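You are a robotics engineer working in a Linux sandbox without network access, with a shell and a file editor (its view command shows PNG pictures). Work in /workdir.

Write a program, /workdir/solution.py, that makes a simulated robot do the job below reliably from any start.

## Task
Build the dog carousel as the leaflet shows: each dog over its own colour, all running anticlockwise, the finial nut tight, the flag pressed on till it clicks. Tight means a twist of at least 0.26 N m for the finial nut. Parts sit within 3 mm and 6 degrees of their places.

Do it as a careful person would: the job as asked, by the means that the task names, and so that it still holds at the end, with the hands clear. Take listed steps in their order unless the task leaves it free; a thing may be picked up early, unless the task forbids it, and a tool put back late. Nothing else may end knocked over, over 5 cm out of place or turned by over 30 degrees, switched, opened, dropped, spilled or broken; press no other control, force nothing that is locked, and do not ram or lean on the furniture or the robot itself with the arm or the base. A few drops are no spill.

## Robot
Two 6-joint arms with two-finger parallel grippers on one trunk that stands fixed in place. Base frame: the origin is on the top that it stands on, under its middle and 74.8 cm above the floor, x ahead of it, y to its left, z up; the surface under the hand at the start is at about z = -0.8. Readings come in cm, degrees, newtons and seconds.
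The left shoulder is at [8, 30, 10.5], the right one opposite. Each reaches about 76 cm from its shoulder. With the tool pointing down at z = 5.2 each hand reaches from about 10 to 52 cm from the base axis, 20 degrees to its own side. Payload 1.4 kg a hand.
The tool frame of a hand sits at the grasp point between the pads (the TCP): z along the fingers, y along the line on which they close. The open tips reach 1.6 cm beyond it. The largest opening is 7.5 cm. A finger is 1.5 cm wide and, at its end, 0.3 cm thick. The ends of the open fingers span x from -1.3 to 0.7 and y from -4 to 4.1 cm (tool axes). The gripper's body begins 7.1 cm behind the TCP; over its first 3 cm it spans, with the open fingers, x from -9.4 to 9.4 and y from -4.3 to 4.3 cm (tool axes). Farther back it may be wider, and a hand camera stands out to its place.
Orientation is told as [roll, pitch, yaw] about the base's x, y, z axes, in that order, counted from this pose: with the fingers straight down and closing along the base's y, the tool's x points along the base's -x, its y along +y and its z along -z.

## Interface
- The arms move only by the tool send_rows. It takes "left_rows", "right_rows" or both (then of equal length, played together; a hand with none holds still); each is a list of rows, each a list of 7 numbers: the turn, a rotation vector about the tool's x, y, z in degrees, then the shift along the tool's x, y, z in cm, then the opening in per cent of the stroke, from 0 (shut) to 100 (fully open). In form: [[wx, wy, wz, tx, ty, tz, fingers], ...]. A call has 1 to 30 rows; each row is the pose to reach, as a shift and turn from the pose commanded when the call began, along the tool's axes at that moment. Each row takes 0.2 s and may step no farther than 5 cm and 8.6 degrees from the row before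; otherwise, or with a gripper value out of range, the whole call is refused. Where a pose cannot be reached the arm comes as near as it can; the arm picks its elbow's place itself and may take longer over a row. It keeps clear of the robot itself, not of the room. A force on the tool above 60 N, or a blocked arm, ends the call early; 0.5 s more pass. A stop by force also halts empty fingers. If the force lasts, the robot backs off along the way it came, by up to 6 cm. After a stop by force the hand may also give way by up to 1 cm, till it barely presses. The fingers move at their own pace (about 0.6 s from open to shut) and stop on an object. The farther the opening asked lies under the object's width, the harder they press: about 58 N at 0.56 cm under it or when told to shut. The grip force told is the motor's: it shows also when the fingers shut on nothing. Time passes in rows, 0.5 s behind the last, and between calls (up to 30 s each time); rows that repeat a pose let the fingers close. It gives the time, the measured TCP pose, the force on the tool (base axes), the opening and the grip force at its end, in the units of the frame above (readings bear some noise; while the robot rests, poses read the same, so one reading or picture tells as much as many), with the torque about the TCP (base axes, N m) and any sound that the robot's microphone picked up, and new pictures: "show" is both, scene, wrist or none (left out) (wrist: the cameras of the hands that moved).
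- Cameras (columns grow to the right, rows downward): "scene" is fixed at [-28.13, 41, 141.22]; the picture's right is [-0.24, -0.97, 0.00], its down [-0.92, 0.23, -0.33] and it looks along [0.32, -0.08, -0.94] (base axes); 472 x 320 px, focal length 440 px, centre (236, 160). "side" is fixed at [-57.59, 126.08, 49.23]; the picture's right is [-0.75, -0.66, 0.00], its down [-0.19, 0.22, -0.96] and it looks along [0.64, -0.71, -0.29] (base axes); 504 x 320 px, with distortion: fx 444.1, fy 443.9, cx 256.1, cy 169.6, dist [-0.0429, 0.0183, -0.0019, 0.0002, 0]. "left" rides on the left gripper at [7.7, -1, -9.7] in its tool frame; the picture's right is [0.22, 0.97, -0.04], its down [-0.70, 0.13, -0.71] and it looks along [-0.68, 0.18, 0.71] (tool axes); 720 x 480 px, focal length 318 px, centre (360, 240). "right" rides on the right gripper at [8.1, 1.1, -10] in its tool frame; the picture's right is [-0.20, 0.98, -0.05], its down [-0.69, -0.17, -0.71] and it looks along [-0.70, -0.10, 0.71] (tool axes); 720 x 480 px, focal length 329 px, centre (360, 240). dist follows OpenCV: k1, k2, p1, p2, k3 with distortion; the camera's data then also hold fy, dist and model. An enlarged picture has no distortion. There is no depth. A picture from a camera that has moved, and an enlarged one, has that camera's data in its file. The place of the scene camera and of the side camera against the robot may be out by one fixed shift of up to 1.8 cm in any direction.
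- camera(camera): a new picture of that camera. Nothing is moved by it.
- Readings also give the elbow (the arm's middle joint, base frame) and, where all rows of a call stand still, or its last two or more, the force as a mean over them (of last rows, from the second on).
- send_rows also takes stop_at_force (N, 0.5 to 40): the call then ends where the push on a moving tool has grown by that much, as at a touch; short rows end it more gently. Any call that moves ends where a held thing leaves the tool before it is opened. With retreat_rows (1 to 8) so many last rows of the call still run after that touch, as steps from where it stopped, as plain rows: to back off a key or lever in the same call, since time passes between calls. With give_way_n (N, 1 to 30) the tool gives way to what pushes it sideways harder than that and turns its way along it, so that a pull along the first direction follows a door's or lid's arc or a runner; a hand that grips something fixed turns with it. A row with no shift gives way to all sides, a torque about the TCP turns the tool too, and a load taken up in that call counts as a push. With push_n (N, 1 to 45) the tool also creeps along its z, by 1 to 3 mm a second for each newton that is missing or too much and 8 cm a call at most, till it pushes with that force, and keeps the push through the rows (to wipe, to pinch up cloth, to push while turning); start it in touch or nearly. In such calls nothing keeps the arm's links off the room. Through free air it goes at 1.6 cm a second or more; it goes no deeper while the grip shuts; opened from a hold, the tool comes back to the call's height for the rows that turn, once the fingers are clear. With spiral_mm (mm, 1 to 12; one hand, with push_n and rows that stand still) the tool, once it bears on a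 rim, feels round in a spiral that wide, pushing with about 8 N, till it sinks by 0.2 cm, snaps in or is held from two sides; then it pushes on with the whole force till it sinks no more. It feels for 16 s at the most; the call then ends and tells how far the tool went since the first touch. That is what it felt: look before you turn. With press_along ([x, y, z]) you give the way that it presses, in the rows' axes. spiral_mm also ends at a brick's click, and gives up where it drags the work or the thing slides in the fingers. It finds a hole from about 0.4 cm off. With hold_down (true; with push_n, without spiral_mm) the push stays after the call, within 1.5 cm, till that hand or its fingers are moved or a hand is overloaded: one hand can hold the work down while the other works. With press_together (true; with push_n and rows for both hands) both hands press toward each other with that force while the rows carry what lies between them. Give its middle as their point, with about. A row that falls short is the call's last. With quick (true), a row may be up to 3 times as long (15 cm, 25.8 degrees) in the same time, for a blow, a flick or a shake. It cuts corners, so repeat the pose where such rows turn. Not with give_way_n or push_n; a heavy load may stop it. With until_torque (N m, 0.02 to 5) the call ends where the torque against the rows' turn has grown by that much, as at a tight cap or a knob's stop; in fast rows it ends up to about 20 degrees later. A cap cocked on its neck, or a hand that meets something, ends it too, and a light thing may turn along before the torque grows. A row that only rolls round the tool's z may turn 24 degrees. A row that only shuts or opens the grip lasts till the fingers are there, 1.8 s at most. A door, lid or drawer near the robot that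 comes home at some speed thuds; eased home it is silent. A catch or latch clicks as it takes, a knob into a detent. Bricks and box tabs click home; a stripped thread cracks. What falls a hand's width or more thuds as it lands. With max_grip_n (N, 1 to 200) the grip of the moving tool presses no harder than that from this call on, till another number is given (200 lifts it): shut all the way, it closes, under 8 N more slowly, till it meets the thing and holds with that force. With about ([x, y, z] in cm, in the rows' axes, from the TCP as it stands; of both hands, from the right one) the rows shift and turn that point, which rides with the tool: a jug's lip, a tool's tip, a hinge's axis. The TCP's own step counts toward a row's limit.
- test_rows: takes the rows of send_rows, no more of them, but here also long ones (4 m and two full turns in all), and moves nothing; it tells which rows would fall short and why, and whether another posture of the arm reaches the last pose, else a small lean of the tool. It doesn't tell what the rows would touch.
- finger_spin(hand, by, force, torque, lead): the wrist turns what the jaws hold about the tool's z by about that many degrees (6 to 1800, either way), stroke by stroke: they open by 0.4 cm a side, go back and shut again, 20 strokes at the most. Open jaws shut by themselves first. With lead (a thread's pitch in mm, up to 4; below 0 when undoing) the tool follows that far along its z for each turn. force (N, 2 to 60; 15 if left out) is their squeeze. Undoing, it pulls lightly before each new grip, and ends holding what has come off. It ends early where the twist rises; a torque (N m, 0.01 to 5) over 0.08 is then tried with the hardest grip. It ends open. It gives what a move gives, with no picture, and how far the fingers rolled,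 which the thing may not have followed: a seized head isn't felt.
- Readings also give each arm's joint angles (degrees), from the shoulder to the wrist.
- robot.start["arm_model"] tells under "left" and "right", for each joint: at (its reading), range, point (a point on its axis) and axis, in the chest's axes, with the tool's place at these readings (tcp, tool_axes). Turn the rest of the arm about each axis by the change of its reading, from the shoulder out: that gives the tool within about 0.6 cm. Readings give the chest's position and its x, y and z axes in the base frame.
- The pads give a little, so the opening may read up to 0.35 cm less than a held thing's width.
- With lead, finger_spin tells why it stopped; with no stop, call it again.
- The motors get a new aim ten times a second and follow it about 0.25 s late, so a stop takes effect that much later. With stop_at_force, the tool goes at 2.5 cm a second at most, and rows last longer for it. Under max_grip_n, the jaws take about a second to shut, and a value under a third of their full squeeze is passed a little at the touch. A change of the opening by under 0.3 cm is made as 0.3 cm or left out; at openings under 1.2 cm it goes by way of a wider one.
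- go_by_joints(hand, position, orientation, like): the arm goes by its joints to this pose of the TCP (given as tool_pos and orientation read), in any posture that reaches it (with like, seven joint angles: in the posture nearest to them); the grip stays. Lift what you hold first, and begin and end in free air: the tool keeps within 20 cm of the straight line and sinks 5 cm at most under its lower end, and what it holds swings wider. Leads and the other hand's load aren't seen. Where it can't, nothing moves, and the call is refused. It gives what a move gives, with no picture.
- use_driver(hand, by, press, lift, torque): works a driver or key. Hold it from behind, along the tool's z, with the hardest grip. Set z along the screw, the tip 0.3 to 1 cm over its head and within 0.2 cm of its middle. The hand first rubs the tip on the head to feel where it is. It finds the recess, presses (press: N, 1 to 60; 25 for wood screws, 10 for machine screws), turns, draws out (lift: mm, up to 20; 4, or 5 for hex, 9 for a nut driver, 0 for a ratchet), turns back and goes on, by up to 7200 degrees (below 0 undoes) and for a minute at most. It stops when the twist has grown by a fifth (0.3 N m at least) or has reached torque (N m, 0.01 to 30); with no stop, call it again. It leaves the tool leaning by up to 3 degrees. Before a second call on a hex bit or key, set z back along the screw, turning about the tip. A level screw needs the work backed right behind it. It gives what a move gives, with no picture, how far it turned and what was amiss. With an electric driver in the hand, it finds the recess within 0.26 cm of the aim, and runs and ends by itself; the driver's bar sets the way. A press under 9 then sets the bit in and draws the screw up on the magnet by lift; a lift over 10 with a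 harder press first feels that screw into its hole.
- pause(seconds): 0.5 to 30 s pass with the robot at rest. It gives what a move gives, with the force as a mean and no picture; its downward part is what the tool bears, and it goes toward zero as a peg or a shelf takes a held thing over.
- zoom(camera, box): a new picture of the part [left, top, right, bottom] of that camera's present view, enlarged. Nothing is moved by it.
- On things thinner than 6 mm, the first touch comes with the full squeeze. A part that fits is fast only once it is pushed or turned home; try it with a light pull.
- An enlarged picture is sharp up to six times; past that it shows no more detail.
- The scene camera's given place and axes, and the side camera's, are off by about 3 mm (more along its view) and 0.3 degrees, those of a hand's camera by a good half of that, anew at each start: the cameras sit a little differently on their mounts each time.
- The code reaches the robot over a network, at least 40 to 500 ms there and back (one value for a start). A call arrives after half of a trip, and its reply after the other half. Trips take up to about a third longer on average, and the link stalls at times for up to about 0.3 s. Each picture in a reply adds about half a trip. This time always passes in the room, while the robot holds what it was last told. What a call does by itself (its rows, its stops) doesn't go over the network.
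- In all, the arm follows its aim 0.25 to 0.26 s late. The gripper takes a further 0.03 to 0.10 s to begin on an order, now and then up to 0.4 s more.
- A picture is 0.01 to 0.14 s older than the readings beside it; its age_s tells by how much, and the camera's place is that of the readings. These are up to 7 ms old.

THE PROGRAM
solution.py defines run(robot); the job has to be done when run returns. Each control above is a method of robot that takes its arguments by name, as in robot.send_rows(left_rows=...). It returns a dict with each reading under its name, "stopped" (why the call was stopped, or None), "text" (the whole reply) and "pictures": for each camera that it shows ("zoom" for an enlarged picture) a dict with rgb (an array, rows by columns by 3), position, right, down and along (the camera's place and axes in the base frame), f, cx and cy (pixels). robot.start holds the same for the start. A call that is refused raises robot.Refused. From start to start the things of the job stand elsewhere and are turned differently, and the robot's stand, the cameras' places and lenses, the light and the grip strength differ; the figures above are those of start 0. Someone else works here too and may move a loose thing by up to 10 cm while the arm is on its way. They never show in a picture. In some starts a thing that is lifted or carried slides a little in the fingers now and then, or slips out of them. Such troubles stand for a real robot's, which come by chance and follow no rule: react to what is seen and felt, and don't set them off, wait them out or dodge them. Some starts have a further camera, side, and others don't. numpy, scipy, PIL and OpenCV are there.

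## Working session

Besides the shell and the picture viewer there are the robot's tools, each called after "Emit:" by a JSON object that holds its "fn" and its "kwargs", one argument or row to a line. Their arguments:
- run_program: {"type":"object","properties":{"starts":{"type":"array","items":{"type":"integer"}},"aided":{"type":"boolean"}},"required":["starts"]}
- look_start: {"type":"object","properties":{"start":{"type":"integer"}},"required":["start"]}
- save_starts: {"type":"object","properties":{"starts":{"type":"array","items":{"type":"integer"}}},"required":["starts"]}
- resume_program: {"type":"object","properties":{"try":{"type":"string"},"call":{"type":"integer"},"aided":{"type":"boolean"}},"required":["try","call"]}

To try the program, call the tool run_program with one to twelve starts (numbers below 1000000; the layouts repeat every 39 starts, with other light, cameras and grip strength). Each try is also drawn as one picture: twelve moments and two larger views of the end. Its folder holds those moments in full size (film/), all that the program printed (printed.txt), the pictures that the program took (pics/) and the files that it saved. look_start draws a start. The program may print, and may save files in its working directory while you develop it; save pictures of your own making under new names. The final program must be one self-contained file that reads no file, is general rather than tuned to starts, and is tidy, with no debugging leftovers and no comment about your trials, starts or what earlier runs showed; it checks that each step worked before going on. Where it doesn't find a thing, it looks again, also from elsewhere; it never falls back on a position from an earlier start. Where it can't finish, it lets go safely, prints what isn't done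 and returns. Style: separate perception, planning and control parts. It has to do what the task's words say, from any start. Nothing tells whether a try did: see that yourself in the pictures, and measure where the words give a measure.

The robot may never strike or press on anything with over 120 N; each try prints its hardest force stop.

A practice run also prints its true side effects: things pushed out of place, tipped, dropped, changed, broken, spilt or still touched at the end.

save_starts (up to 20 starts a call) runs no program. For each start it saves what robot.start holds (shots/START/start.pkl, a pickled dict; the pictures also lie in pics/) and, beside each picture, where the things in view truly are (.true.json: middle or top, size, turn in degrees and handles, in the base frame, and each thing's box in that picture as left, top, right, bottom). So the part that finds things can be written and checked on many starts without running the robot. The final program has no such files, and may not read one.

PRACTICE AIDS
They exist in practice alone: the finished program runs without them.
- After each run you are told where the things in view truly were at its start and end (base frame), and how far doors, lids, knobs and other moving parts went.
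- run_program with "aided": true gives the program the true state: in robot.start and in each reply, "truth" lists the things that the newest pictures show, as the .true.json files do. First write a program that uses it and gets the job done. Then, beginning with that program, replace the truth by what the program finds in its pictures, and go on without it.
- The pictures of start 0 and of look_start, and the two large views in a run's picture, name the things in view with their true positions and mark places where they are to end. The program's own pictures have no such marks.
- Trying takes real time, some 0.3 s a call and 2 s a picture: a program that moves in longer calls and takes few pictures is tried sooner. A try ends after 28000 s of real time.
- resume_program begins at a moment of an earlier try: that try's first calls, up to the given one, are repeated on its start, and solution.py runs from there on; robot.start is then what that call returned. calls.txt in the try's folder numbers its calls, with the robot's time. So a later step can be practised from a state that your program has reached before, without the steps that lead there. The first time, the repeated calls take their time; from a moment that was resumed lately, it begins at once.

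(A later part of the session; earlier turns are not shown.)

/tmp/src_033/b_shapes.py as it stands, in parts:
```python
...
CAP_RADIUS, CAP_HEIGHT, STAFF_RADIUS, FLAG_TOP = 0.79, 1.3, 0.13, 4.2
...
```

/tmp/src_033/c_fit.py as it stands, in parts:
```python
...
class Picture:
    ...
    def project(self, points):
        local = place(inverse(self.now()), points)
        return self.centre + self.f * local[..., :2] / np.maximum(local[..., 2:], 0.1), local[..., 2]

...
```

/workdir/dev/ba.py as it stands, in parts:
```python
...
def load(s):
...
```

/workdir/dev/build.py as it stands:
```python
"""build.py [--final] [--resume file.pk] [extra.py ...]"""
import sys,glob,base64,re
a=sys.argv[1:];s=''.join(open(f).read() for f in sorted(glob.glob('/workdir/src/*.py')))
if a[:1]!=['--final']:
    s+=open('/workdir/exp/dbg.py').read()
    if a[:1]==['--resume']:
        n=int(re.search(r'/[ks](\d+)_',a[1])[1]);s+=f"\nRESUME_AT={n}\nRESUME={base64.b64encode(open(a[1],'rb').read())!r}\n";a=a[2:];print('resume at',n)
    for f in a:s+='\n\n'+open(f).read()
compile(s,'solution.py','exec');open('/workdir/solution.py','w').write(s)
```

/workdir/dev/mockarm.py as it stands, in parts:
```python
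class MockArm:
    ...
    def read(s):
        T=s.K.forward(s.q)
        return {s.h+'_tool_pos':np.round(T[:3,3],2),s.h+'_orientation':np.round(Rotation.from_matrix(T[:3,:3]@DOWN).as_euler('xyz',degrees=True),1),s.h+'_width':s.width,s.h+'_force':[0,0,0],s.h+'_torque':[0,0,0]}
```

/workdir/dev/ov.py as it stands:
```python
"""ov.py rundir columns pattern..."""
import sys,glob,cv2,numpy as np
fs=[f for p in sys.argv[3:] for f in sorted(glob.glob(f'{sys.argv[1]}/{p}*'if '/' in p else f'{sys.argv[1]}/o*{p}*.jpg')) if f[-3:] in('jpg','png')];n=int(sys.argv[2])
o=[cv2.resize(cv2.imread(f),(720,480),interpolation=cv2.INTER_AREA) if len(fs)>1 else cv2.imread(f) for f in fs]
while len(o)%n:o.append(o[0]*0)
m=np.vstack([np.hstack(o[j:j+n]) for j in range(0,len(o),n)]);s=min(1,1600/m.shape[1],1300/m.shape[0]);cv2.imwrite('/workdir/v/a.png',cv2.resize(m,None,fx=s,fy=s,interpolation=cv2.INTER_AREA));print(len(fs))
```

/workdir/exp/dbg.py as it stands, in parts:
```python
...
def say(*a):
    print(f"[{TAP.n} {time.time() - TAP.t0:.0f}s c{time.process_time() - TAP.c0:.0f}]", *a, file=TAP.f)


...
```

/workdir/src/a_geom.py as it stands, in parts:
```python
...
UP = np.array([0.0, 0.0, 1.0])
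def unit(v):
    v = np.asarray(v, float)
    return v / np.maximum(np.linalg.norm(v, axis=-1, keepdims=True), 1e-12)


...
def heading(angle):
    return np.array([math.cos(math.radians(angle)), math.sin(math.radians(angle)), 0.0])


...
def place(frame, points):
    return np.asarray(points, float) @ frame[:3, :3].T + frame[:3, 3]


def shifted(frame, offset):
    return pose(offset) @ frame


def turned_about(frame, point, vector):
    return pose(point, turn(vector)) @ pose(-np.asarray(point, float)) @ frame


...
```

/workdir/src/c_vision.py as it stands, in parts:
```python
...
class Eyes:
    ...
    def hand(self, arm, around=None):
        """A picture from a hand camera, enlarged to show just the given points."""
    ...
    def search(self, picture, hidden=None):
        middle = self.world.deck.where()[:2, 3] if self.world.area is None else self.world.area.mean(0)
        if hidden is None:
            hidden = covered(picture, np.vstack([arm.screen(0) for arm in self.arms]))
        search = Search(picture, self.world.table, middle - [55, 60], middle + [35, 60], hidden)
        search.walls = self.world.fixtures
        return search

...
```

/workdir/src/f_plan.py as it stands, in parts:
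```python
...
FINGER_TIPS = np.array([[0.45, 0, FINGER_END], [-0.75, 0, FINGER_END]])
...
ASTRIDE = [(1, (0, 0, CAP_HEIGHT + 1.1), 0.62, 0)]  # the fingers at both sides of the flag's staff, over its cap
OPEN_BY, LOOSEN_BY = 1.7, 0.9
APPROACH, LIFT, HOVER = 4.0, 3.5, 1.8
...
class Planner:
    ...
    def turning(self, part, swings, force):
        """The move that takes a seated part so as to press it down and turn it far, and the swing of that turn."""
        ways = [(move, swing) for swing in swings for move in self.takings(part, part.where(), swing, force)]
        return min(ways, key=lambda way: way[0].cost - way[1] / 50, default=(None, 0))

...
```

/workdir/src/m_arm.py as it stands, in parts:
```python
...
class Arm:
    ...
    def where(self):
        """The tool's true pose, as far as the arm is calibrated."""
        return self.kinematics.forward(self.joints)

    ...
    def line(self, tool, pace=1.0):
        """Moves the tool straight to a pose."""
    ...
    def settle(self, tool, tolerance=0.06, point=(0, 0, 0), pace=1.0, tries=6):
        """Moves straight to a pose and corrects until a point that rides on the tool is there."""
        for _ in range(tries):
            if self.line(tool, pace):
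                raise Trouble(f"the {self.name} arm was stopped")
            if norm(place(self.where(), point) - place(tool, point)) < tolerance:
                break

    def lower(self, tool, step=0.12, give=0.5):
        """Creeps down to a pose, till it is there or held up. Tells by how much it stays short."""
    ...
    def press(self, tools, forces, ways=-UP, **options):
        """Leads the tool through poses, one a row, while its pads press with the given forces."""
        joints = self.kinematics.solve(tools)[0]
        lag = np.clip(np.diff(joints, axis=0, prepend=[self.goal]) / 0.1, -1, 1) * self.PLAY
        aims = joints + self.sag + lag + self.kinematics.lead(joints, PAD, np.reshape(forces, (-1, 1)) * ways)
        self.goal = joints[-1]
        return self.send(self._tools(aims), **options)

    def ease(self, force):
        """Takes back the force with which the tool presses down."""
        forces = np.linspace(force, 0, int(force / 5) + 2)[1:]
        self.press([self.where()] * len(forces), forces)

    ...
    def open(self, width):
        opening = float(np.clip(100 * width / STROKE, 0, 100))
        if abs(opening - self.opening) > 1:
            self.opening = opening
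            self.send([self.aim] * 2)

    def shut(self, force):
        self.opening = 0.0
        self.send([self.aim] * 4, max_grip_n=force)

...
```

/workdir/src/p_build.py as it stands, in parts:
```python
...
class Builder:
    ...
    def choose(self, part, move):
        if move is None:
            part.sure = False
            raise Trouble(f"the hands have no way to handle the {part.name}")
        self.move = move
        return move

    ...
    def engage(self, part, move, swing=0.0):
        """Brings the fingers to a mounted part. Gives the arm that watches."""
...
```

View /workdir/v/a.png

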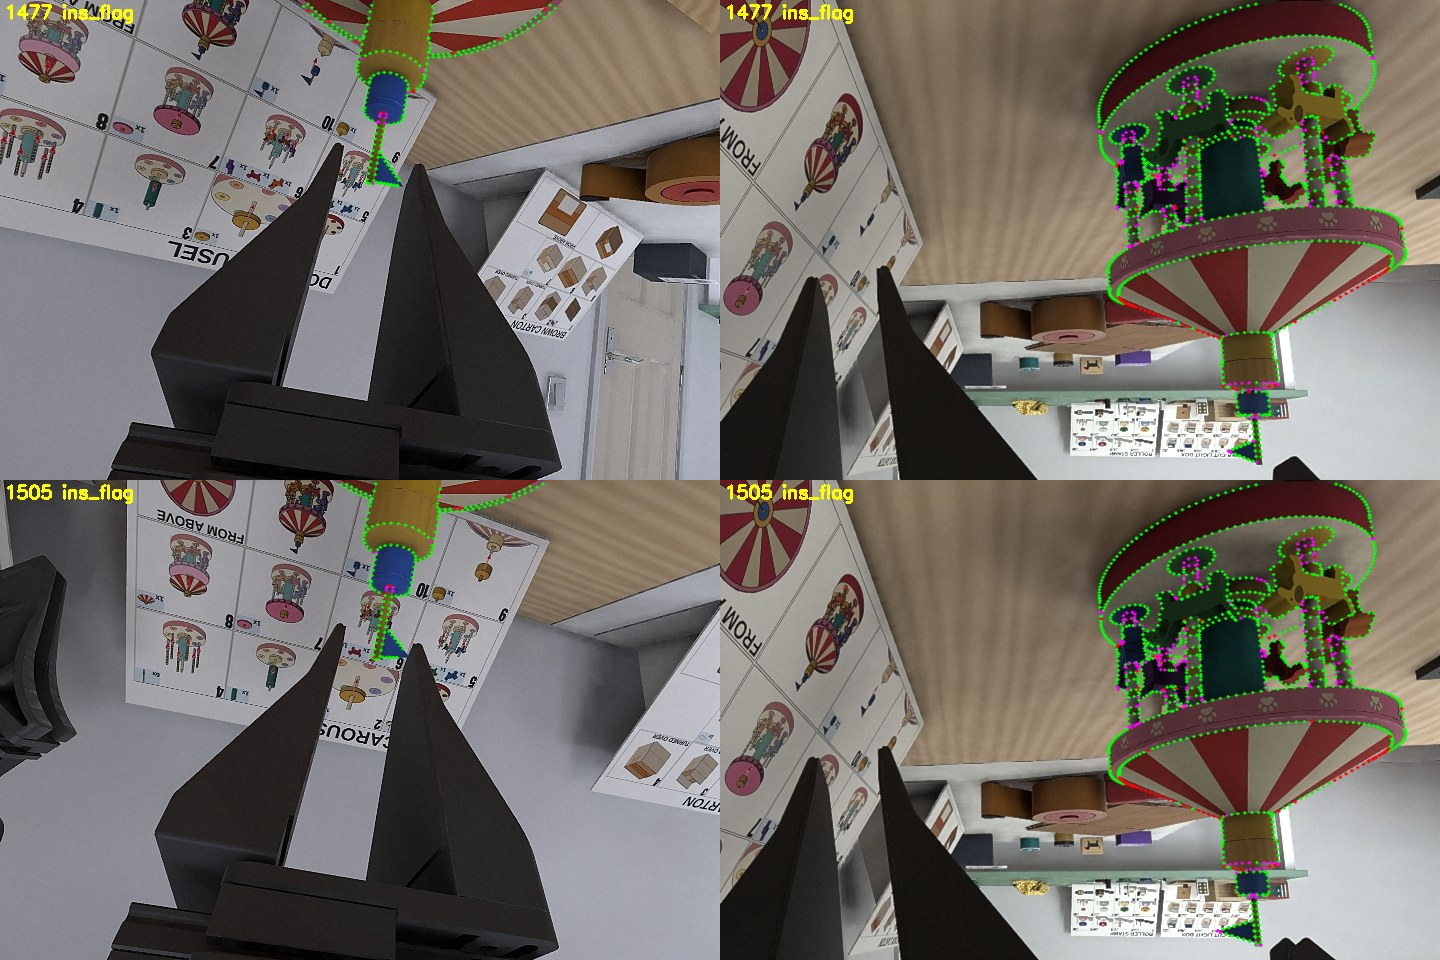

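```bash
cd /workdir && export OMP_NUM_THREADS=1; grep -n "FINGER_END\|FINGER" src/*.py | cut -c1-170; sed -n 60,112p src/d_space.py; grep -n "def hand" -A32 src/c_vision.py
```

```text
src/d_space.py:8:FINGER_END = 1.6
src/d_space.py:93:    back = np.interp(z, [-5.8, -4.6, -4.2, -3.3, FINGER_END], [-9.1, -9.1, -7.2, -5.2, -0.75])
src/d_space.py:94:    front = np.interp(z, [-5.8, FINGER_END], [0.9, 0.5])
src/d_space.py:95:    thickness = np.interp(z, [-5.0, -4.0, -2.0, 0.0, FINGER_END], [2.9, 2.1, 1.1, 0.5, 0.28])
src/d_space.py:102:    z = FINGER_END - 0.15
src/f_plan.py:8:FINGER_TIPS = np.array([[0.45, 0, FINGER_END], [-0.75, 0, FINGER_END]])
src/f_plan.py:75:            tool = shifted(tool, UP * max(lowest - place(tool, FINGER_TIPS)[:, 2].min(), 0))
src/f_plan.py:241:        tips = place(inverse(move.hold), FINGER_TIPS)
src/f_plan.py:292:        tips = np.vstack([FINGER_TIPS + [0, y, 0] for y in (-0.28, 0.28)]) @ LEANINGS[:, :3, :3].transpose(0, 2, 1)
src/p_build.py:400:        tips, cap = place(move.tool, FINGER_TIPS), place(move.tool @ move.hold, CAP_HEIGHT * self.world.scale * UP)
                               ((-2.0, 0, 2.25), (0.27, DOG_HALF, 0.42))]),
    }
    return ([Block.post(np.eye(4), *(scale * np.array(post))) for post in posts.get(kind, [])]
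            + [Block(pose(scale * np.array(middle)), scale * np.array(half)) for middle, half in boxes.get(kind, [])])


def blocks_of(kind, frame, scale):
    return [Block(frame @ block.frame, block.half, block.corner > 0) for block in solids(kind, scale)]


def spheres_of(kind, frame, scale):
    return np.vstack([block.spheres() for block in blocks_of(kind, frame, scale)])


class Clutter:
    """Unknown low things on the table, from a mask of what is not bare in a plan view."""

    def __init__(self, plan, mask, table):
        self.plan = plan
        self.apart = ndimage.distance_transform_edt(~mask) * plan.cell
        self.top = table + np.minimum(2.5 + 2 * plan.cell * ndimage.distance_transform_edt(mask), 8.0)
        self.extent = np.array([*(np.array(mask.shape) * plan.cell / 2), 4.0])
        self.frame = pose(np.append(plan.low, table) + self.extent)

    def distance(self, points):
        cells = np.clip(((points[..., :2] - self.plan.low) / self.plan.cell + 0.5).astype(int), 0,
                        np.array(self.plan.shape) - 1)
        x, y = cells[..., 0], cells[..., 1]
        return np.hypot(self.apart[x, y], np.maximum(points[..., 2] - self.top[x, y], 0))


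def finger_section(z):
    """Back edge, front edge (tool x) and thickness of a finger at a place along the tool's z."""
    back = np.interp(z, [-5.8, -4.6, -4.2, -3.3, FINGER_END], [-9.1, -9.1, -7.2, -5.2, -0.75])
    front = np.interp(z, [-5.8, FINGER_END], [0.9, 0.5])
    thickness = np.interp(z, [-5.0, -4.0, -2.0, 0.0, FINGER_END], [2.9, 2.1, 1.1, 0.5, 0.28])
    return back, front, thickness


def hand_spheres(camera):
    """Rows of x, y, z, radius and side (which finger it rides on) that fill the hand."""
    rows = []
    z = FINGER_END - 0.15
    while z > -5.0:
        back, front, thickness = finger_section(z)
        radius = thickness / 2
        step = max(0.5, 1.3 * radius)
        for x in np.linspace(back + radius, front - radius, int((front - back - thickness) / step) + 2):
            rows += [[x, side * radius, z, radius, side] for side in (-1, 1)]
        z -= step
    rows += [[x, side * 2.1, -5.3, 0.8, side] for x in np.linspace(-8.4, 0.2, 7) for side in (-1, 1)]
    rows += [[x, y, -6.7, 1.15, 0] for x in np.linspace(-8.4, -0.2, 6) for y in np.linspace(-3.2, 3.2, 5)]
    rows += [[-4.4, 0, z, 3.0, 0] for z in (-9.5, -12, -14.5, -17)] + [[-7.8, 0, -8.8, 1.8, 0]]
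72:    def hand(self, arm, around=None):
73-        """A picture from a hand camera, enlarged to show just the given points."""
74-        tool = arm.where()
75-        if around is None:
76-            data = self.robot.camera(camera=arm.name)["pictures"][arm.name]
77-        else:
78-            data = self._enlarged(arm.name, tool @ arm.lens, around)
79-        screen = np.vstack([other.screen() for other in self.arms])
80-        return Picture(data, self.palettes[arm.name], tool @ arm.lens, [Link(tool[:3, 3], ARM_ERROR)], screen)
81-
82-    def glance(self, parts):
83-        """A picture from the scene camera, enlarged to show just these things."""
84-        data = self._enlarged("scene", self.overhead, self.world.outline(*parts))
85-        screen = np.vstack([arm.screen(1.5) for arm in self.arms])
86-        link = Link(parts[0].where()[:3, 3], [0.1, 0.1, 0.1, 0.15, 0.15, 0])
87-        return Picture(data, self.palettes["scene"], self.overhead, [link], screen)
88-
89-    def _enlarged(self, camera, frame, points):
90-        whole, local = self.cameras[camera], place(inverse(frame), points)
91-        centre = np.array([whole["cx"], whole["cy"]], float)
92-        flat = np.clip(whole["f"] * local[:, :2] / np.maximum(local[:, 2:], 0.1) / centre, -1, 1)
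93-        half = np.clip(np.ptp(flat, axis=0).max() / 2 + 0.03, 1 / 6, 0.99)
94-        middle = 1 + np.clip((flat.min(0) + flat.max(0)) / 2, half - 1, 1 - half)
95-        return self._zoom(camera, [*(middle - half) * centre, *(middle + half) * centre])
96-
97-    def _zoom(self, camera, box):
98-        return self.robot.zoom(camera=camera, box=[float(v) for v in box])["pictures"]["zoom"]
99-
100-    def figures(self, links):
101-        """Figures of all known parts. links maps parts and arms to their links; what they move is fitted."""
102-        return {part: Figure(part.kind, part.where(), self.world.scale, links.get(part.parent, []) + links.get(part, []),
103-                             part in links or part.parent in links)
104-                for part in self.world.all() if part.known()}
```

```bash
cd /workdir && export OMP_NUM_THREADS=1; cat > exp/flag.py <<'E'
ROCK, OUTWARD, FORCES = 6.0, 0.0, (8, 14, 20, 27)
def peek(B, arm, watcher, flag, tag):
    pts = place(flag.where(), np.array([[x, y, z] for x in (-1.2, 1.2) for y in (-1.2, 1.2) for z in (-0.3, 2.6)]))
    for who in (watcher, arm):
        if who is None: continue
        p = B.eyes.hand(who, pts); im = np.ascontiguousarray(np.clip(p.rgb[..., ::-1] * 1.6, 0, 255).astype(np.uint8))
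        T = place(arm.where(), np.vstack([FINGER_TIPS + [0, s * arm.width / 2, 0] for s in (-1, 1)]))
        C = place(flag.where(), np.array([[*(CAP_RADIUS * heading(a)[:2]), CAP_HEIGHT] for a in range(0, 360, 30)]) * B.world.scale)
        for P, c in ((T, (0, 0, 255)), (C, (0, 255, 0))):
            for u in p.project(P)[0]: cv2.circle(im, tuple(np.round(u).astype(int).tolist()), 3, c, -1)
        cv2.putText(im, f"{TAP.n} {tag}", (4, 18), 0, .6, (0, 255, 255), 2)
        cv2.imwrite(f"o{TAP.n:04d}_peek{'W' if who is watcher else 'H'}.jpg", im)

def click(self, flag):
    if any(arm.clicked for arm in self.arms): return
    move = self.choose(flag, self.planner.turning(flag, [0], 34)[0])
    arm = move.arm
    watcher = self.engage(flag, move)
    tips, cap = place(move.tool, FINGER_TIPS), place(move.tool @ move.hold, CAP_HEIGHT * self.world.scale * UP)
    tool = shifted(move.tool, cap - np.average(tips, 0, np.exp(5 * (cap[2] - tips[:, 2]))))
    out = unit(np.cross(tool[:3, 1], UP))
    tool = shifted(tool, OUTWARD * out)
    say("out", out, "cap", cap)
    arm.settle(shifted(tool, 0.55 * UP), 0.07)
    arm.open(move.width)
    peek(self, arm, watcher, flag, "hover")
    arm.lower(tool)
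    peek(self, arm, watcher, flag, "touch")
    start = arm.where()
    for before, force in zip((0, *FORCES), FORCES):
        arm.press([start] * 4, np.linspace(before, force, 5)[1:])
        peek(self, arm, watcher, flag, f"{force} N")
        for k in range(4):
            if arm.clicked: break
            arm.press([turned_about(start, cap, ROCK * math.sin((5 * k + j) * math.pi / 10) * out) for j in range(1, 6)], force)
        if arm.clicked: break
    arm.ease(force)
    arm.open(move.width + OPEN_BY)
    arm.line(shifted(arm.where(), APPROACH * UP))
    raise KeyboardInterrupt
Builder.click = click
E
python dev/build.py --resume runs/036_start33/k1651_flag.pk exp/flag.py
```

```text
resume at 1651
```

Emit:
{"fn": "resume_program", "kwargs": {
  "try": "036_start33",
  "call": 1651,
  "aided": true
}}

```text
start 33: the program ran to its end; ended at 2648 s after 58 calls; force stops 0; side effects: the hand isn't clear of carousel flag; picture: runs/037_start33/film.png
truly, at the start (base frame, cm): carousel deck middle [34.3, 20.6, 8.4], turned -67.0 degrees; column foot middle [21.7, 34.1, -0.1], turned 78.0 degrees; carousel column middle [15.3, 41.2, 3.9], turned 57.0 degrees; carousel ceiling middle [37.8, 39.2, 0.9], turned -98.0 degrees; striped carousel roof middle [44.0, 4.0, 1.7], turned -80.0 degrees; carousel pole middle [21.2, 46.5, 5.4], turned 95.0 degrees; red card dog middle [25.8, 7.8, 0.8], turned 9.0 degrees; carousel pole middle [22.6, 43.3, 5.4], turned 142.0 degrees; orange card dog middle [8.7, 16.5, 0.8], turned -145.0 degrees; carousel pole middle [24.0, 40.0, 5.4], turned -123.0 degrees; yellow card dog middle [47.1, 30.3, 0.8], turned 132.0 degrees; carousel pole middle [24.4, 47.9, 5.4], turned -16.0 degrees; green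 card dog middle [6.5, 8.3, 0.8], turned 178.0 degrees; carousel pole middle [25.8, 44.7, 5.4], turned 120.0 degrees; blue card dog middle [18.0, -0.4, 0.8], turned 97.0 degrees; carousel pole middle [27.2, 41.4, 5.4], turned -130.0 degrees
truly, at the end (base frame, cm): carousel deck middle [34.2, 20.4, 8.4], turned -67.0 degrees; column foot middle [34.2, 20.4, 1.9], turned -35.0 degrees; carousel column middle [34.2, 20.4, 6.9], turned -54.0 degrees; carousel ceiling middle [34.2, 20.4, 11.7], turned -135.0 degrees; striped carousel roof middle [34.2, 20.4, 14.0], turned -73.0 degrees; carousel pole middle [39.0, 22.8, 5.5], turned 4.0 degrees; red card dog middle [29.4, 18.0, 4.3], turned -67.0 degrees; carousel pole middle [29.4, 18.1, 5.5], turned -56.0 degrees; orange card dog middle [33.7, 15.1, 4.3], turned -6.0 degrees; carousel pole middle [29.8, 23.4, 5.5], turned 175.0 degrees; yellow card dog middle [38.7, 17.5, 4.3], turned 53.0 degrees; carousel pole middle [38.6, 17.4, 5.5], turned -104.0 degrees; green card dog middle [38.9, 22.9, 4.3], turned 112.0 degrees; carousel pole middle [33.6, 15.1, 5.5], turned 1.0 degrees; blue card dog middle [34.4, 25.8, 4.3], turned 172.0 degrees; carousel pole middle [34.5, 25.7, 5.5], turned -115.0 degrees
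calls 1709 wall 192 cpu 7 MB 221
```

```bash
cd /workdir && export OMP_NUM_THREADS=1; dev/lg runs/037_start33 "plan|press|>|TROUBLE|lower|out " 130; python dev/ov.py runs/037_start33 3 peekW peekH
```

```text
1651 plan flag [34.46 21.1 18.98]y40t0.4 left w0.6 lean40 q[24. -18. 106. 55. 103. 16.] drop0.0 c1.0 
1663 out [1. -.06 .] cap [34.44 21.28 20.05]
1676 lower 8 calls, short .27 F[-3.5 .1 .2]
1679 press 8 F[.5 .2 7.] T[-.06 -.08 -.02] err[-.27 -.14 -.09 -.18] 
1682 press 8 F[2.1 1.1 8.5] T[-.1 .04 -.08] err[-.05 -.08 -.1 -.17] 
1683 press 8 F[2.7 -4. 10.6] T[.13 .07 .05] err[. -.05 -.05 -.2] 
1684 press 8 F[1.1 -2. 8.] T[.19 .05 .07] err[-.02 -.06 -.02 -.23] 
1685 press 8 F[-.7 2.2 4.2] T[-.12 -.1 -.06] err[-.03 .01 -.11 -.24] 
1686 press 14 F[-.4 .2 10.8] T[-.01 -.16 .06] err[.07 -.14 .02 -.48] 
1689 press 14 F[-.3 2.6 11.3] T[-.19 -.13 -.08] err[-.11 -.1 -.13 -.45] 
1690 press 14 F[2.2 -1.2 13.] T[.17 .01 .08] err[.24 .02 -.02 -.49] 
1691 press 14 F[2.4 -2.2 12.6] T[.18 -.09 .09] err[.11 .14 -. -.51] 
1692 press 14 F[3.8 1.7 9.3] T[-.13 -.19 -.02] err[.2 .4 -.11 -.83] 
1693 press 20 F[6.7 -1.4 16.9] T[-.04 .04 -.1] err[.17 .31 -.16 -.97] 
1696 press 20 F[3.7 1.5 13.] T[-.06 -.19 -.02] err[.39 .43 -.17 -1.12] 
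1697 press 20 F[5.7 -3. 14.4] T[.2 -.02 .04] err[.56 .42 -.07 -1.05] 
1698 press 20 F[5. -2.5 14.8] T[.2 -.18 .1] err[.33 .46 -.06 -1.08] 
1699 press 20 F[2.6 2.9 10.3] T[-.17 -.18 -.13] err[.44 .49 -.17 -1.2] 
1700 press 27 F[6.9 -1. 18.9] T[-.14 -.19 -.03] err[.33 .35 -.15 -1.67] 
1703 press 27 F[6.5 2.5 16.2] T[-.18 -.18 -.11] err[.66 .48 -.16 -1.78] 
1704 press 27 F[5.6 -3.2 16.9] T[.16 -.01 .14] err[.65 .49 -.06 -1.82] 
1705 press 27 F[8. -3.9 17.5] T[.22 -.1 .06] err[.42 .43 -.05 -1.82] 
1706 press 27 F[4.5 -.1 17.] T[-.3 -.22 -.07] err[.41 .48 -.15 -1.87] 
1707 press 0 F[1. -.2 -1.5] T[-.04 -.08 .08] err[.63 1.07 -.06 .33] 
12
```

View /workdir/v/a.png

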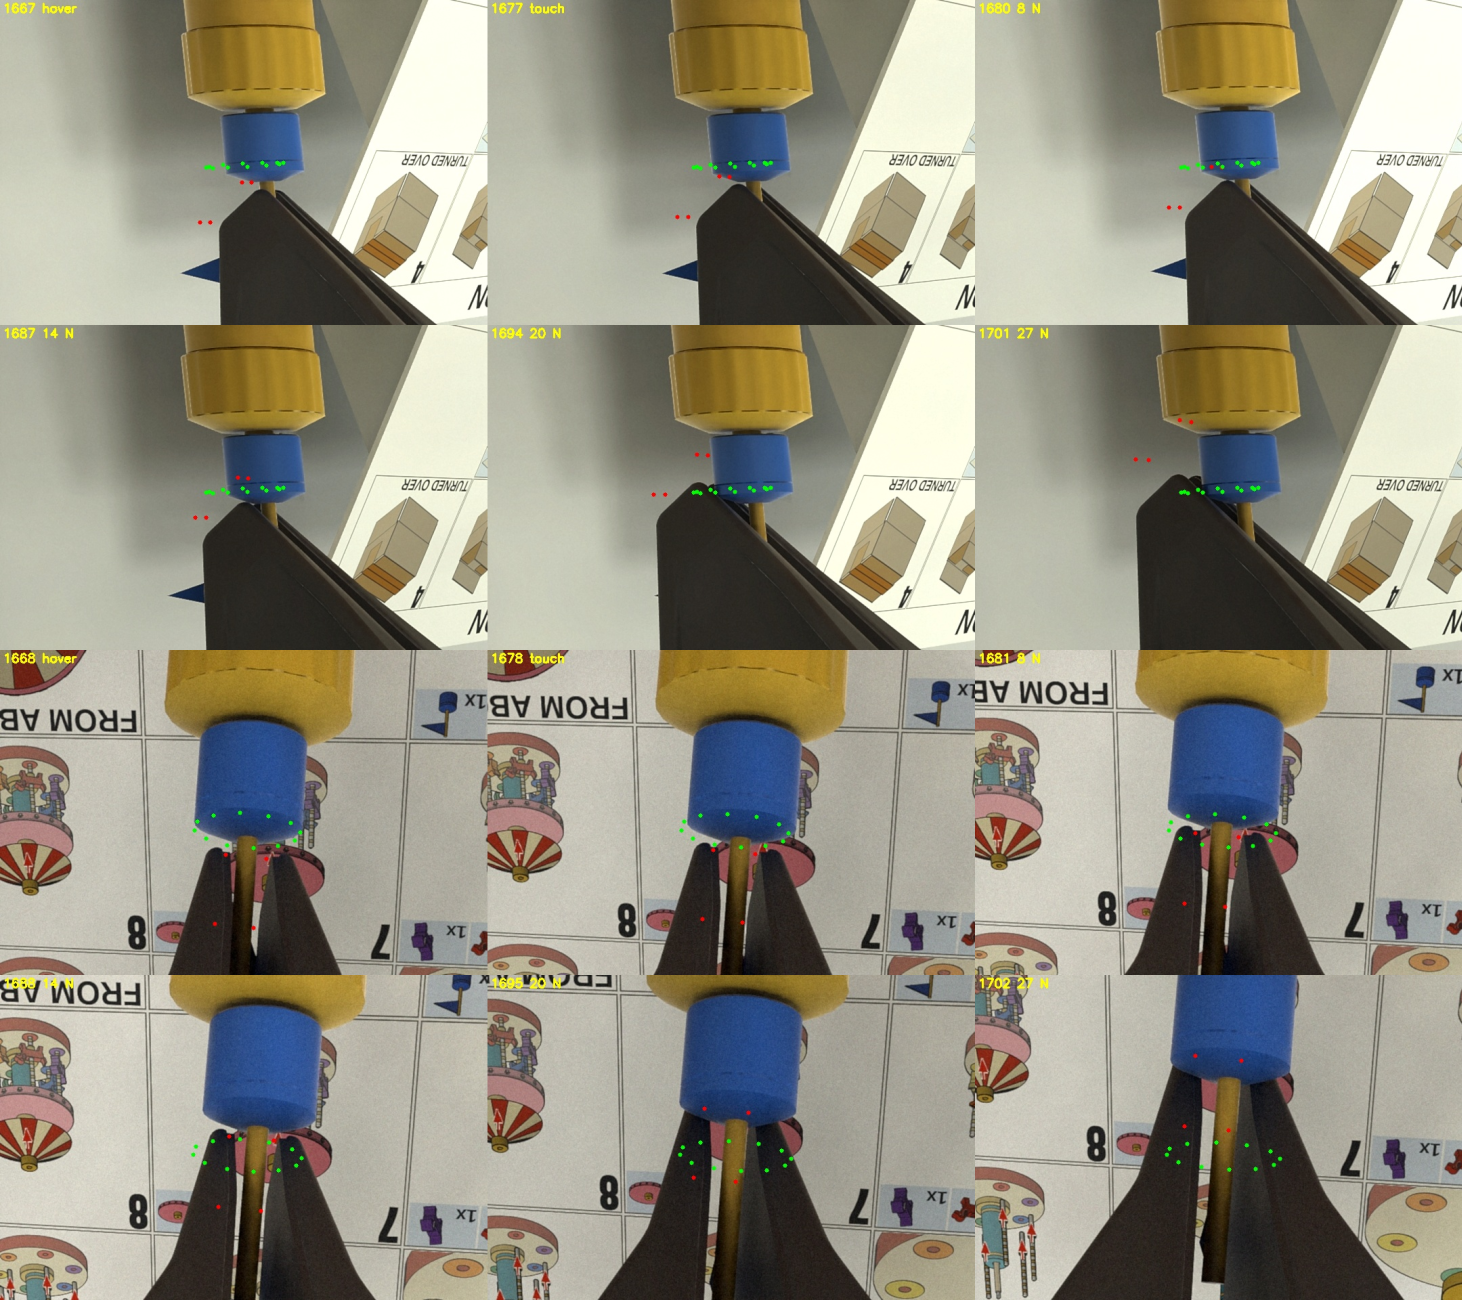

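```bash
cd /workdir && export OMP_NUM_THREADS=1; python - <<'E'
s=open('exp/flag.py').read()
s=s[:s.index('def click')]
open('exp/peek.py','w').write(s)
E
cat > exp/flag2.py <<'E'
def click(self, flag):
    if any(arm.clicked for arm in self.arms): return
    ASTRIDE[:] = [(1, (0, 0, 1.5), 2 * CAP_RADIUS, 0)]
    move = self.choose(flag, self.planner.turning(flag, [0], 30)[0])
    arm = move.arm
    watcher = self.engage(flag, move)
    tips, cap = place(move.tool, FINGER_TIPS), place(move.tool @ move.hold, 0.75 * self.world.scale * UP)
    tool = shifted(move.tool, cap - np.average(tips, 0, np.exp(3 * (cap[2] - tips[:, 2]))))
    for grip, top in ((6, 21), (10, 27), (16, 33), (30, 36)):
        arm.settle(tool, 0.07)
        arm.shut(grip)
        peek(self, arm, watcher, flag, f"grip {grip}")
        start = arm.where()
        for force in range(3, top + 1, 3):
            arm.press([start] * 2, [force - 1.5, force])
            if arm.clicked: break
        peek(self, arm, watcher, flag, f"{force} N")
        arm.ease(force)
        arm.open(move.width + LOOSEN_BY)
        if arm.clicked: break
    arm.line(shifted(arm.where(), APPROACH * UP))
    raise KeyboardInterrupt
Builder.click = click
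E
python dev/build.py --resume runs/036_start33/k1651_flag.pk exp/peek.py exp/flag2.py
```

```text
resume at 1651
```

Emit:
{"fn": "resume_program", "kwargs": {
  "try": "036_start33",
  "call": 1651,
  "aided": true
}}

```text
start 33: the program ran to its end; ended at 2684 s after 99 calls; force stops 0; side effects: the hand isn't clear of carousel flag; picture: runs/038_start33/film.png
truly, at the start (base frame, cm): carousel deck middle [34.3, 20.6, 8.4], turned -67.0 degrees; column foot middle [21.7, 34.1, -0.1], turned 78.0 degrees; carousel column middle [15.3, 41.2, 3.9], turned 57.0 degrees; carousel ceiling middle [37.8, 39.2, 0.9], turned -98.0 degrees; striped carousel roof middle [44.0, 4.0, 1.7], turned -80.0 degrees; carousel pole middle [21.2, 46.5, 5.4], turned 95.0 degrees; red card dog middle [25.8, 7.8, 0.8], turned 9.0 degrees; carousel pole middle [22.6, 43.3, 5.4], turned 142.0 degrees; orange card dog middle [8.7, 16.5, 0.8], turned -145.0 degrees; carousel pole middle [24.0, 40.0, 5.4], turned -123.0 degrees; yellow card dog middle [47.1, 30.3, 0.8], turned 132.0 degrees; carousel pole middle [24.4, 47.9, 5.4], turned -16.0 degrees; green card dog middle [6.5, 8.3, 0.8], turned 178.0 degrees; carousel pole middle [25.8, 44.7, 5.4], turned 120.0 degrees; blue card dog middle [18.0, -0.4, 0.8], turned 97.0 degrees; carousel pole middle [27.2, 41.4, 5.4], turned -130.0 degrees
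truly, at the end (base frame, cm): carousel deck middle [34.2, 20.4, 8.4], turned -67.0 degrees; column foot middle [34.2, 20.4, 1.9], turned -34.0 degrees; carousel column middle [34.2, 20.4, 6.9], turned -54.0 degrees; carousel ceiling middle [34.2, 20.4, 11.7], turned -135.0 degrees; striped carousel roof middle [34.2, 20.4, 14.0], turned -73.0 degrees; carousel pole middle [39.0, 22.8, 5.5], turned 5.0 degrees; red card dog middle [29.4, 18.0, 4.3], turned -67.0 degrees; carousel pole middle [29.4, 18.1, 5.5], turned -56.0 degrees; orange card dog middle [33.7, 15.1, 4.3], turned -6.0 degrees; carousel pole middle [29.8, 23.4, 5.5], turned 175.0 degrees; yellow card dog middle [38.7, 17.5, 4.3], turned 53.0 degrees; carousel pole middle [38.6, 17.5, 5.5], turned -104.0 degrees; green card dog middle [39.0, 22.9, 4.3], turned 112.0 degrees; carousel pole middle [33.6, 15.1, 5.5], turned 1.0 degrees; blue card dog middle [34.4, 25.8, 4.3], turned 172.0 degrees; carousel pole middle [34.6, 25.7, 5.5], turned -115.0 degrees
calls 1750 wall 284 cpu 8 MB 223
```

```bash
cd /workdir && export OMP_NUM_THREADS=1; dev/lg runs/038_start33 "plan|press|>|TROUBLE|lower|shut " 130; python dev/ov.py runs/038_start33 4 peekW peekH
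```

```text
1651 plan flag [34.46 21.1 18.98]y40t0.4 left w1.5 lean28 q[24. -6. 93. 70. 106. 32.] drop0.0 c0.4 
1671 shut 1.45 8.1
1674 press 3 F[2.4 -.4 4.9] T[. -.01 -.01] err[. -.02 -. -.05] 
1675 press 6 F[-.9 1.1 3.3] T[.07 -.07 -.01] err[-. -.02 -. -.11] 
1676 press 9 F[2. -1.6 8.2] T[.05 -.03 .03] err[-.05 -.05 -.01 -.15] 
1677 press 12 F[-.7 .5 9.6] T[-.05 -.12 .] err[-.21 -.12 -.07 -.36] 
1678 press 15 F[2.2 -.7 11.6] T[.04 -.03 .] err[-.12 -.23 -.03 -.6] 
1679 press 18 F[3.8 .9 14.] T[.07 .04 -.09] err[.02 -.34 -.07 -.96] 
1680 press 21 F[2.1 -1.4 17.5] T[-.08 -.15 -.01] err[.02 -.35 -.04 -.99] 
1683 press 0 F[-.1 -1. 3.2] T[.12 .08 .02] err[.21 .27 .02 .24] 
1691 shut 1.43 11.1
1694 press 3 F[2.3 -1.8 5.1] T[.04 -.01 .05] err[.05 -.05 -.03 -.03] 
1695 press 6 F[1.7 -.1 5.7] T[.04 -.08 .04] err[.15 -.05 .01 -.11] 
1696 press 9 F[-1.8 .5 3.9] T[.14 .03 .07] err[.05 -.08 .02 -.17] 
1697 press 12 F[1.6 -.3 11.7] T[.09 . .] err[. -.1 -.06 -.24] 
1698 press 15 F[.2 .4 11.3] T[.08 .01 -.04] err[.09 -.22 -.03 -.43] 
1699 press 18 F[.6 .1 14.2] T[-.03 -.17 -.02] err[.08 -.3 -.05 -.7] 
1700 press 21 F[1.6 -.9 16.3] T[.15 -.05 .02] err[.13 -.31 -.02 -.78] 
1701 press 24 F[2.4 -1. 15.6] T[.05 -.08 -.03] err[.07 -.37 -.07 -1.07] 
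1702 press 27 F[1.1 -.2 18.2] T[.04 -.12 .02] err[.09 -.4 -.05 -1.46] 
1705 press 0 F[-4.7 1.5 .1] T[.06 -.1 -.02] err[.3 .33 .04 .65] 
1710 shut 1.41 14.3
1713 press 3 F[1.8 .9 2.4] T[-.07 -.06 -.1] err[-.1 -.06 -.05 -.05] 
1714 press 6 F[-.8 .8 4.3] T[.02 .06 -.05] err[-.1 -.06 -.03 -.12] 
1715 press 9 F[.3 -.3 7.] T[.04 .1 -.06] err[-.1 -.09 -.04 -.17] 
1716 press 12 F[-.6 1. 8.7] T[-.01 -.08 -.02] err[-.15 -.13 -.03 -.23] 
1717 press 15 F[1.1 .6 12.6] T[.07 .05 -.06] err[-.2 -.23 -.02 -.29] 
1718 press 18 F[-.6 -.3 12.5] T[.05 -.03 .] err[-.06 -.28 .01 -.55] 
1719 press 21 F[1.9 -1.2 16.9] T[.04 -.09 -.06] err[-.02 -.29 .01 -.68] 
1720 press 24 F[1. .1 17.9] T[-.07 -.24 -.03] err[-.04 -.31 -.02 -.91] 
1721 press 27 F[1.9 -.3 18.3] T[-.04 -.29 -.02] err[-.06 -.38 -.01 -1.27] 
1722 press 30 F[1. .4 21.9] T[.08 -.23 .01] err[.03 -.39 .03 -1.43] 
1723 press 33 F[. 1. 21.7] T[-.03 -.29 -.02] err[.03 -.43 .02 -1.47] 
1726 press 0 F[-2. -.2 3.5] T[. -.06 .04] err[.27 .41 .02 .77] 
1731 shut 1.39 30.8
1734 press 3 F[2.5 -2.9 6.5] T[.11 -.02 .07] err[. -. .02 -.02] 
1735 press 6 F[.9 -.2 5.9] T[.11 .04 -.03] err[.05 -.02 -.02 -.1] 
1736 press 9 F[-1.4 1. 5.7] T[.11 .02 .03] err[. -.07 -.01 -.16] 
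1737 press 12 F[1.5 -.9 11.1] T[.03 -.16 .] err[. -.08 -.04 -.2] 
1738 press 15 F[1.1 -1.3 13.9] T[.02 -.09 -.04] err[-. -.17 -.03 -.28] 
1739 press 18 F[-.4 -.2 15.5] T[.07 -.06 .01] err[-.16 -.23 -.01 -.3] 
1740 press 21 F[.8 -.6 18.9] T[.14 -.03 -.02] err[-.06 -.27 .02 -.41] 
1741 press 24 F[1. -.8 18.6] T[.07 -.15 .02] err[-.03 -.29 .01 -.77] 
1742 press 27 F[2.4 -.6 23.4] T[.01 -.22 -.01] err[-.23 -.32 -.07 -.84] 
1743 press 30 F[2. -1.1 25.5] T[-.02 -.35 .02] err[-.08 -.3 .03 -.88] 
1744 press 33 F[1.4 -.4 24.5] T[. -.41 .04] err[-.14 -.33 -.01 -.96] 
1745 press 36 F[3. -1.3 27.3] T[.15 -.22 .01] err[-.11 -.41 -. -1.38] 
1748 press 0 F[-3. .1 .1] T[-.03 -.1 .01] err[.31 .43 -.01 .69] 
16
```

View /workdir/v/a.png

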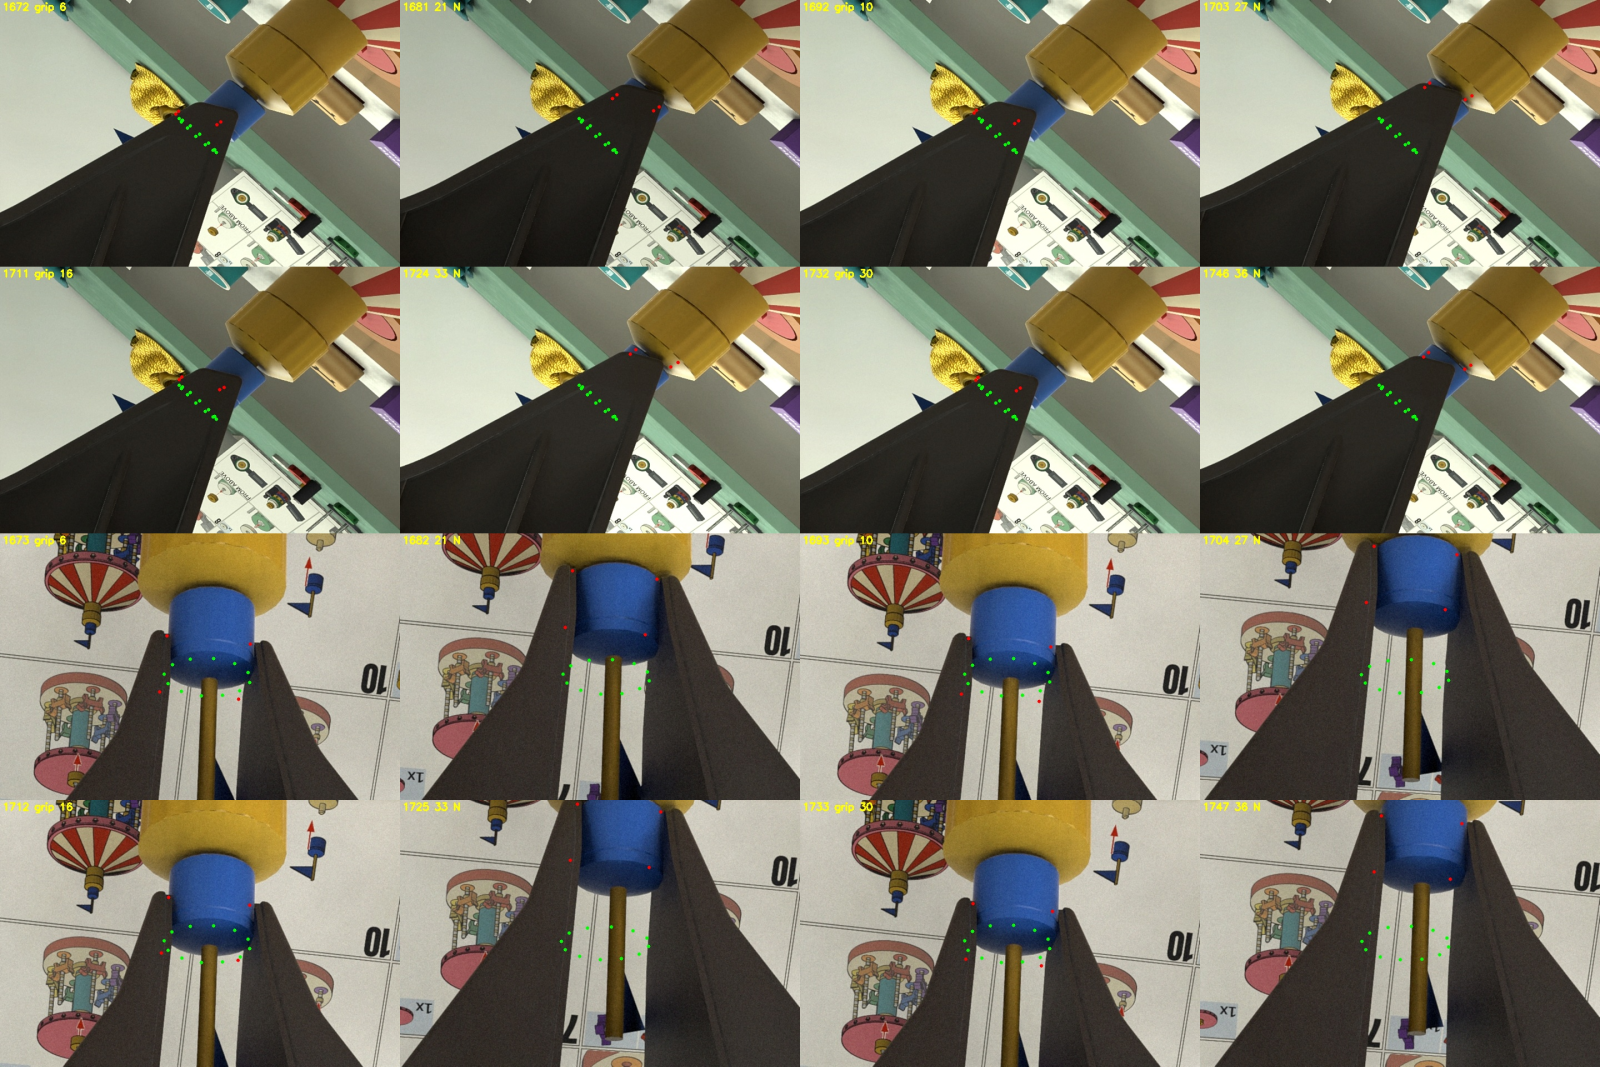

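```bash
cd /workdir && export OMP_NUM_THREADS=1; cat > dev/fl.py <<'E'
import pickle,sys,re
for d in sys.argv[1:]:
    L=pickle.load(open(d+'/calls.pkl','rb'));out=[];last=None
    for n,name,kw,r in L:
        h=re.search(r'heard: (.*)',r['text'])
        if h and 'thud' not in h[1]: out.append(f'<{n} {name} {h[1]}>')
        T=r.get('truth')
        if T:
            g=lambda s:[t for t in T if s in t['name']]
            f,nu=g('flag'),g('nut')
            if f and nu:
                a,b=f[0]['middle'],nu[0]['middle']
                if abs(a[0]-b[0])<1.5 and abs(a[1]-b[1])<1.5 and a[2]-b[2]<3.2:
                    v=f"{a[2]-b[2]:.2f}"
                    if v!=last: out.append(f"{n}:{v}")
                    last=v;sz=f[0].get('size'),nu[0].get('size')
    print(d,' '.join(out[:14]),sz if last else '')
E
python dev/fl.py runs/036_start* runs/038_start33 runs/037_start33 runs/033_start{27,24,26} runs/032_start0
```

```text
runs/036_start21 <1645 send_rows snap> 
runs/036_start25 <1499 send_rows snap> 
runs/036_start28 <1749 send_rows snap> 
runs/036_start29 <1619 send_rows snap> 
runs/036_start30 <1694 send_rows snap> 
runs/036_start31 <1816 send_rows snap> 
runs/036_start32 <1545 send_rows snap> 
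runs/036_start33  
runs/036_start34 <1573 send_rows snap> 
runs/036_start62 <1622 send_rows snap> Traceback (most recent call last):
  File "/workdir/dev/fl.py", line 12, in <module>
    a,b=f[0]['middle'],nu[0]['middle']
        ~~~~^^^^^^^^^^
KeyError: 'middle'
```

```bash
cd /workdir && export OMP_NUM_THREADS=1; cat dev/tr.py; python - <<'E'
import pickle
for d in ('runs/038_start33','runs/036_start33','runs/036_start34'):
    L=pickle.load(open(d+'/calls.pkl','rb'))
    S=[(n,t) for n,_,_,r in L for t in r.get('truth') or [] if 'flag' in t['name'] or 'nut' in t['name']]
    print(d,len(S),S[-2:])
E
```

```text
"""truth changes over a run"""
import pickle,sys,numpy as np
last={}
for n,name,kw,r in pickle.load(open(sys.argv[1]+'/calls.pkl','rb')):
    for t in r.get('truth') or []:
        k=t['name']
        if 'pole' in k or (len(sys.argv)>2 and not any(w in k for w in sys.argv[2:])):continue
        v=np.array([*t['centre'],t['yaw']/10,t['foot_top_z'][0]])
        if k not in last or np.abs(v-last[k]).max()>.14: print(n,k,t['centre'],t['yaw'],t['foot_top_z']);last[k]=v
runs/038_start33 168 [(1750, {'name': 'finial nut', 'centre': [34.2, 20.4, 17.5], 'size': [2.6, 2.6, 2.4], 'yaw': 144.0, 'tilt': 0, 'foot_top_z': [16.3, 18.7]}), (1750, {'name': 'carousel flag', 'centre': [34.9, 20.8, 19.9], 'size': [3.0, 1.5, 3.9], 'yaw': 30.0, 'tilt': 0, 'foot_top_z': [18.0, 21.9]})]
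runs/036_start33 0 []
runs/036_start34 0 []
```

```bash
cd /workdir && export OMP_NUM_THREADS=1; cat > dev/fl.py <<'E'
import pickle,sys,re
for d in sys.argv[1:]:
    try: L=pickle.load(open(d+'/calls.pkl','rb'))
    except Exception: continue
    out=[];last=None
    for n,name,kw,r in L:
        h=re.search(r'heard: (.*)',r['text'])
        if h and 'thud' not in h[1]: out.append(f'<{n} {h[1]}>')
        T=r.get('truth')
        if T:
            g=lambda s:[t for t in T if s in t['name']]
            f,nu=g('flag'),g('finial nut')
            if f and nu:
                a,b=f[0]['foot_top_z'],nu[0]['foot_top_z']
                if b[0]>10 and 0<a[0]-b[0]<2.2:
                    v=f"{a[0]-b[0]:.1f}/{a[1]-b[1]:.1f}t{f[0]['tilt']}"
                    if v!=last: out.append(f"{n}:{v}")
                    last=v;sz=f[0].get('size'),nu[0].get('size')
    if out: print(d[5:],' '.join(out[:24]),sz if last else '')
E
python dev/fl.py runs/038_start33 runs/037_start33 runs/03[0-3]_* runs/02[789]*; python - <<'E'
import pickle
L=pickle.load(open('/workdir/runs/036_start33/calls.pkl','rb'))
print([list(r.keys()) for n,name,kw,r in L if name=='camera'][-1])
E
```

```text
038_start33 1652:1.7/3.2t0 1695:1.7/3.1t0 1696:1.7/3.2t0 ([3.0, 1.5, 3.9], [2.6, 2.6, 2.4])
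030_start1 <1646 snap> 
030_start5 <1462 snap> 
031_start10 <1606 snap> 
031_start11 <1532 snap> 
031_start14 <1627 snap> 
031_start3 <1517 snap> 
031_start4 <1481 snap> 
031_start6 <1575 snap> 
031_start8 <1567 snap> 
032_start0 <1813 snap> 
032_start12 <1594 snap> 
033_start13 <1748 snap> 
033_start16 <1698 snap> 
033_start17 <1474 snap> 
033_start20 <1625 snap> 
033_start22 <1696 snap> 
033_start24 <1515 snap> 
033_start26 <1641 snap> 
033_start27 <1790 snap> 
027_start9 <1140 snap> 
029_start9 <1111 snap> 
['stopped', 'text', 'taken', 'truth']
```

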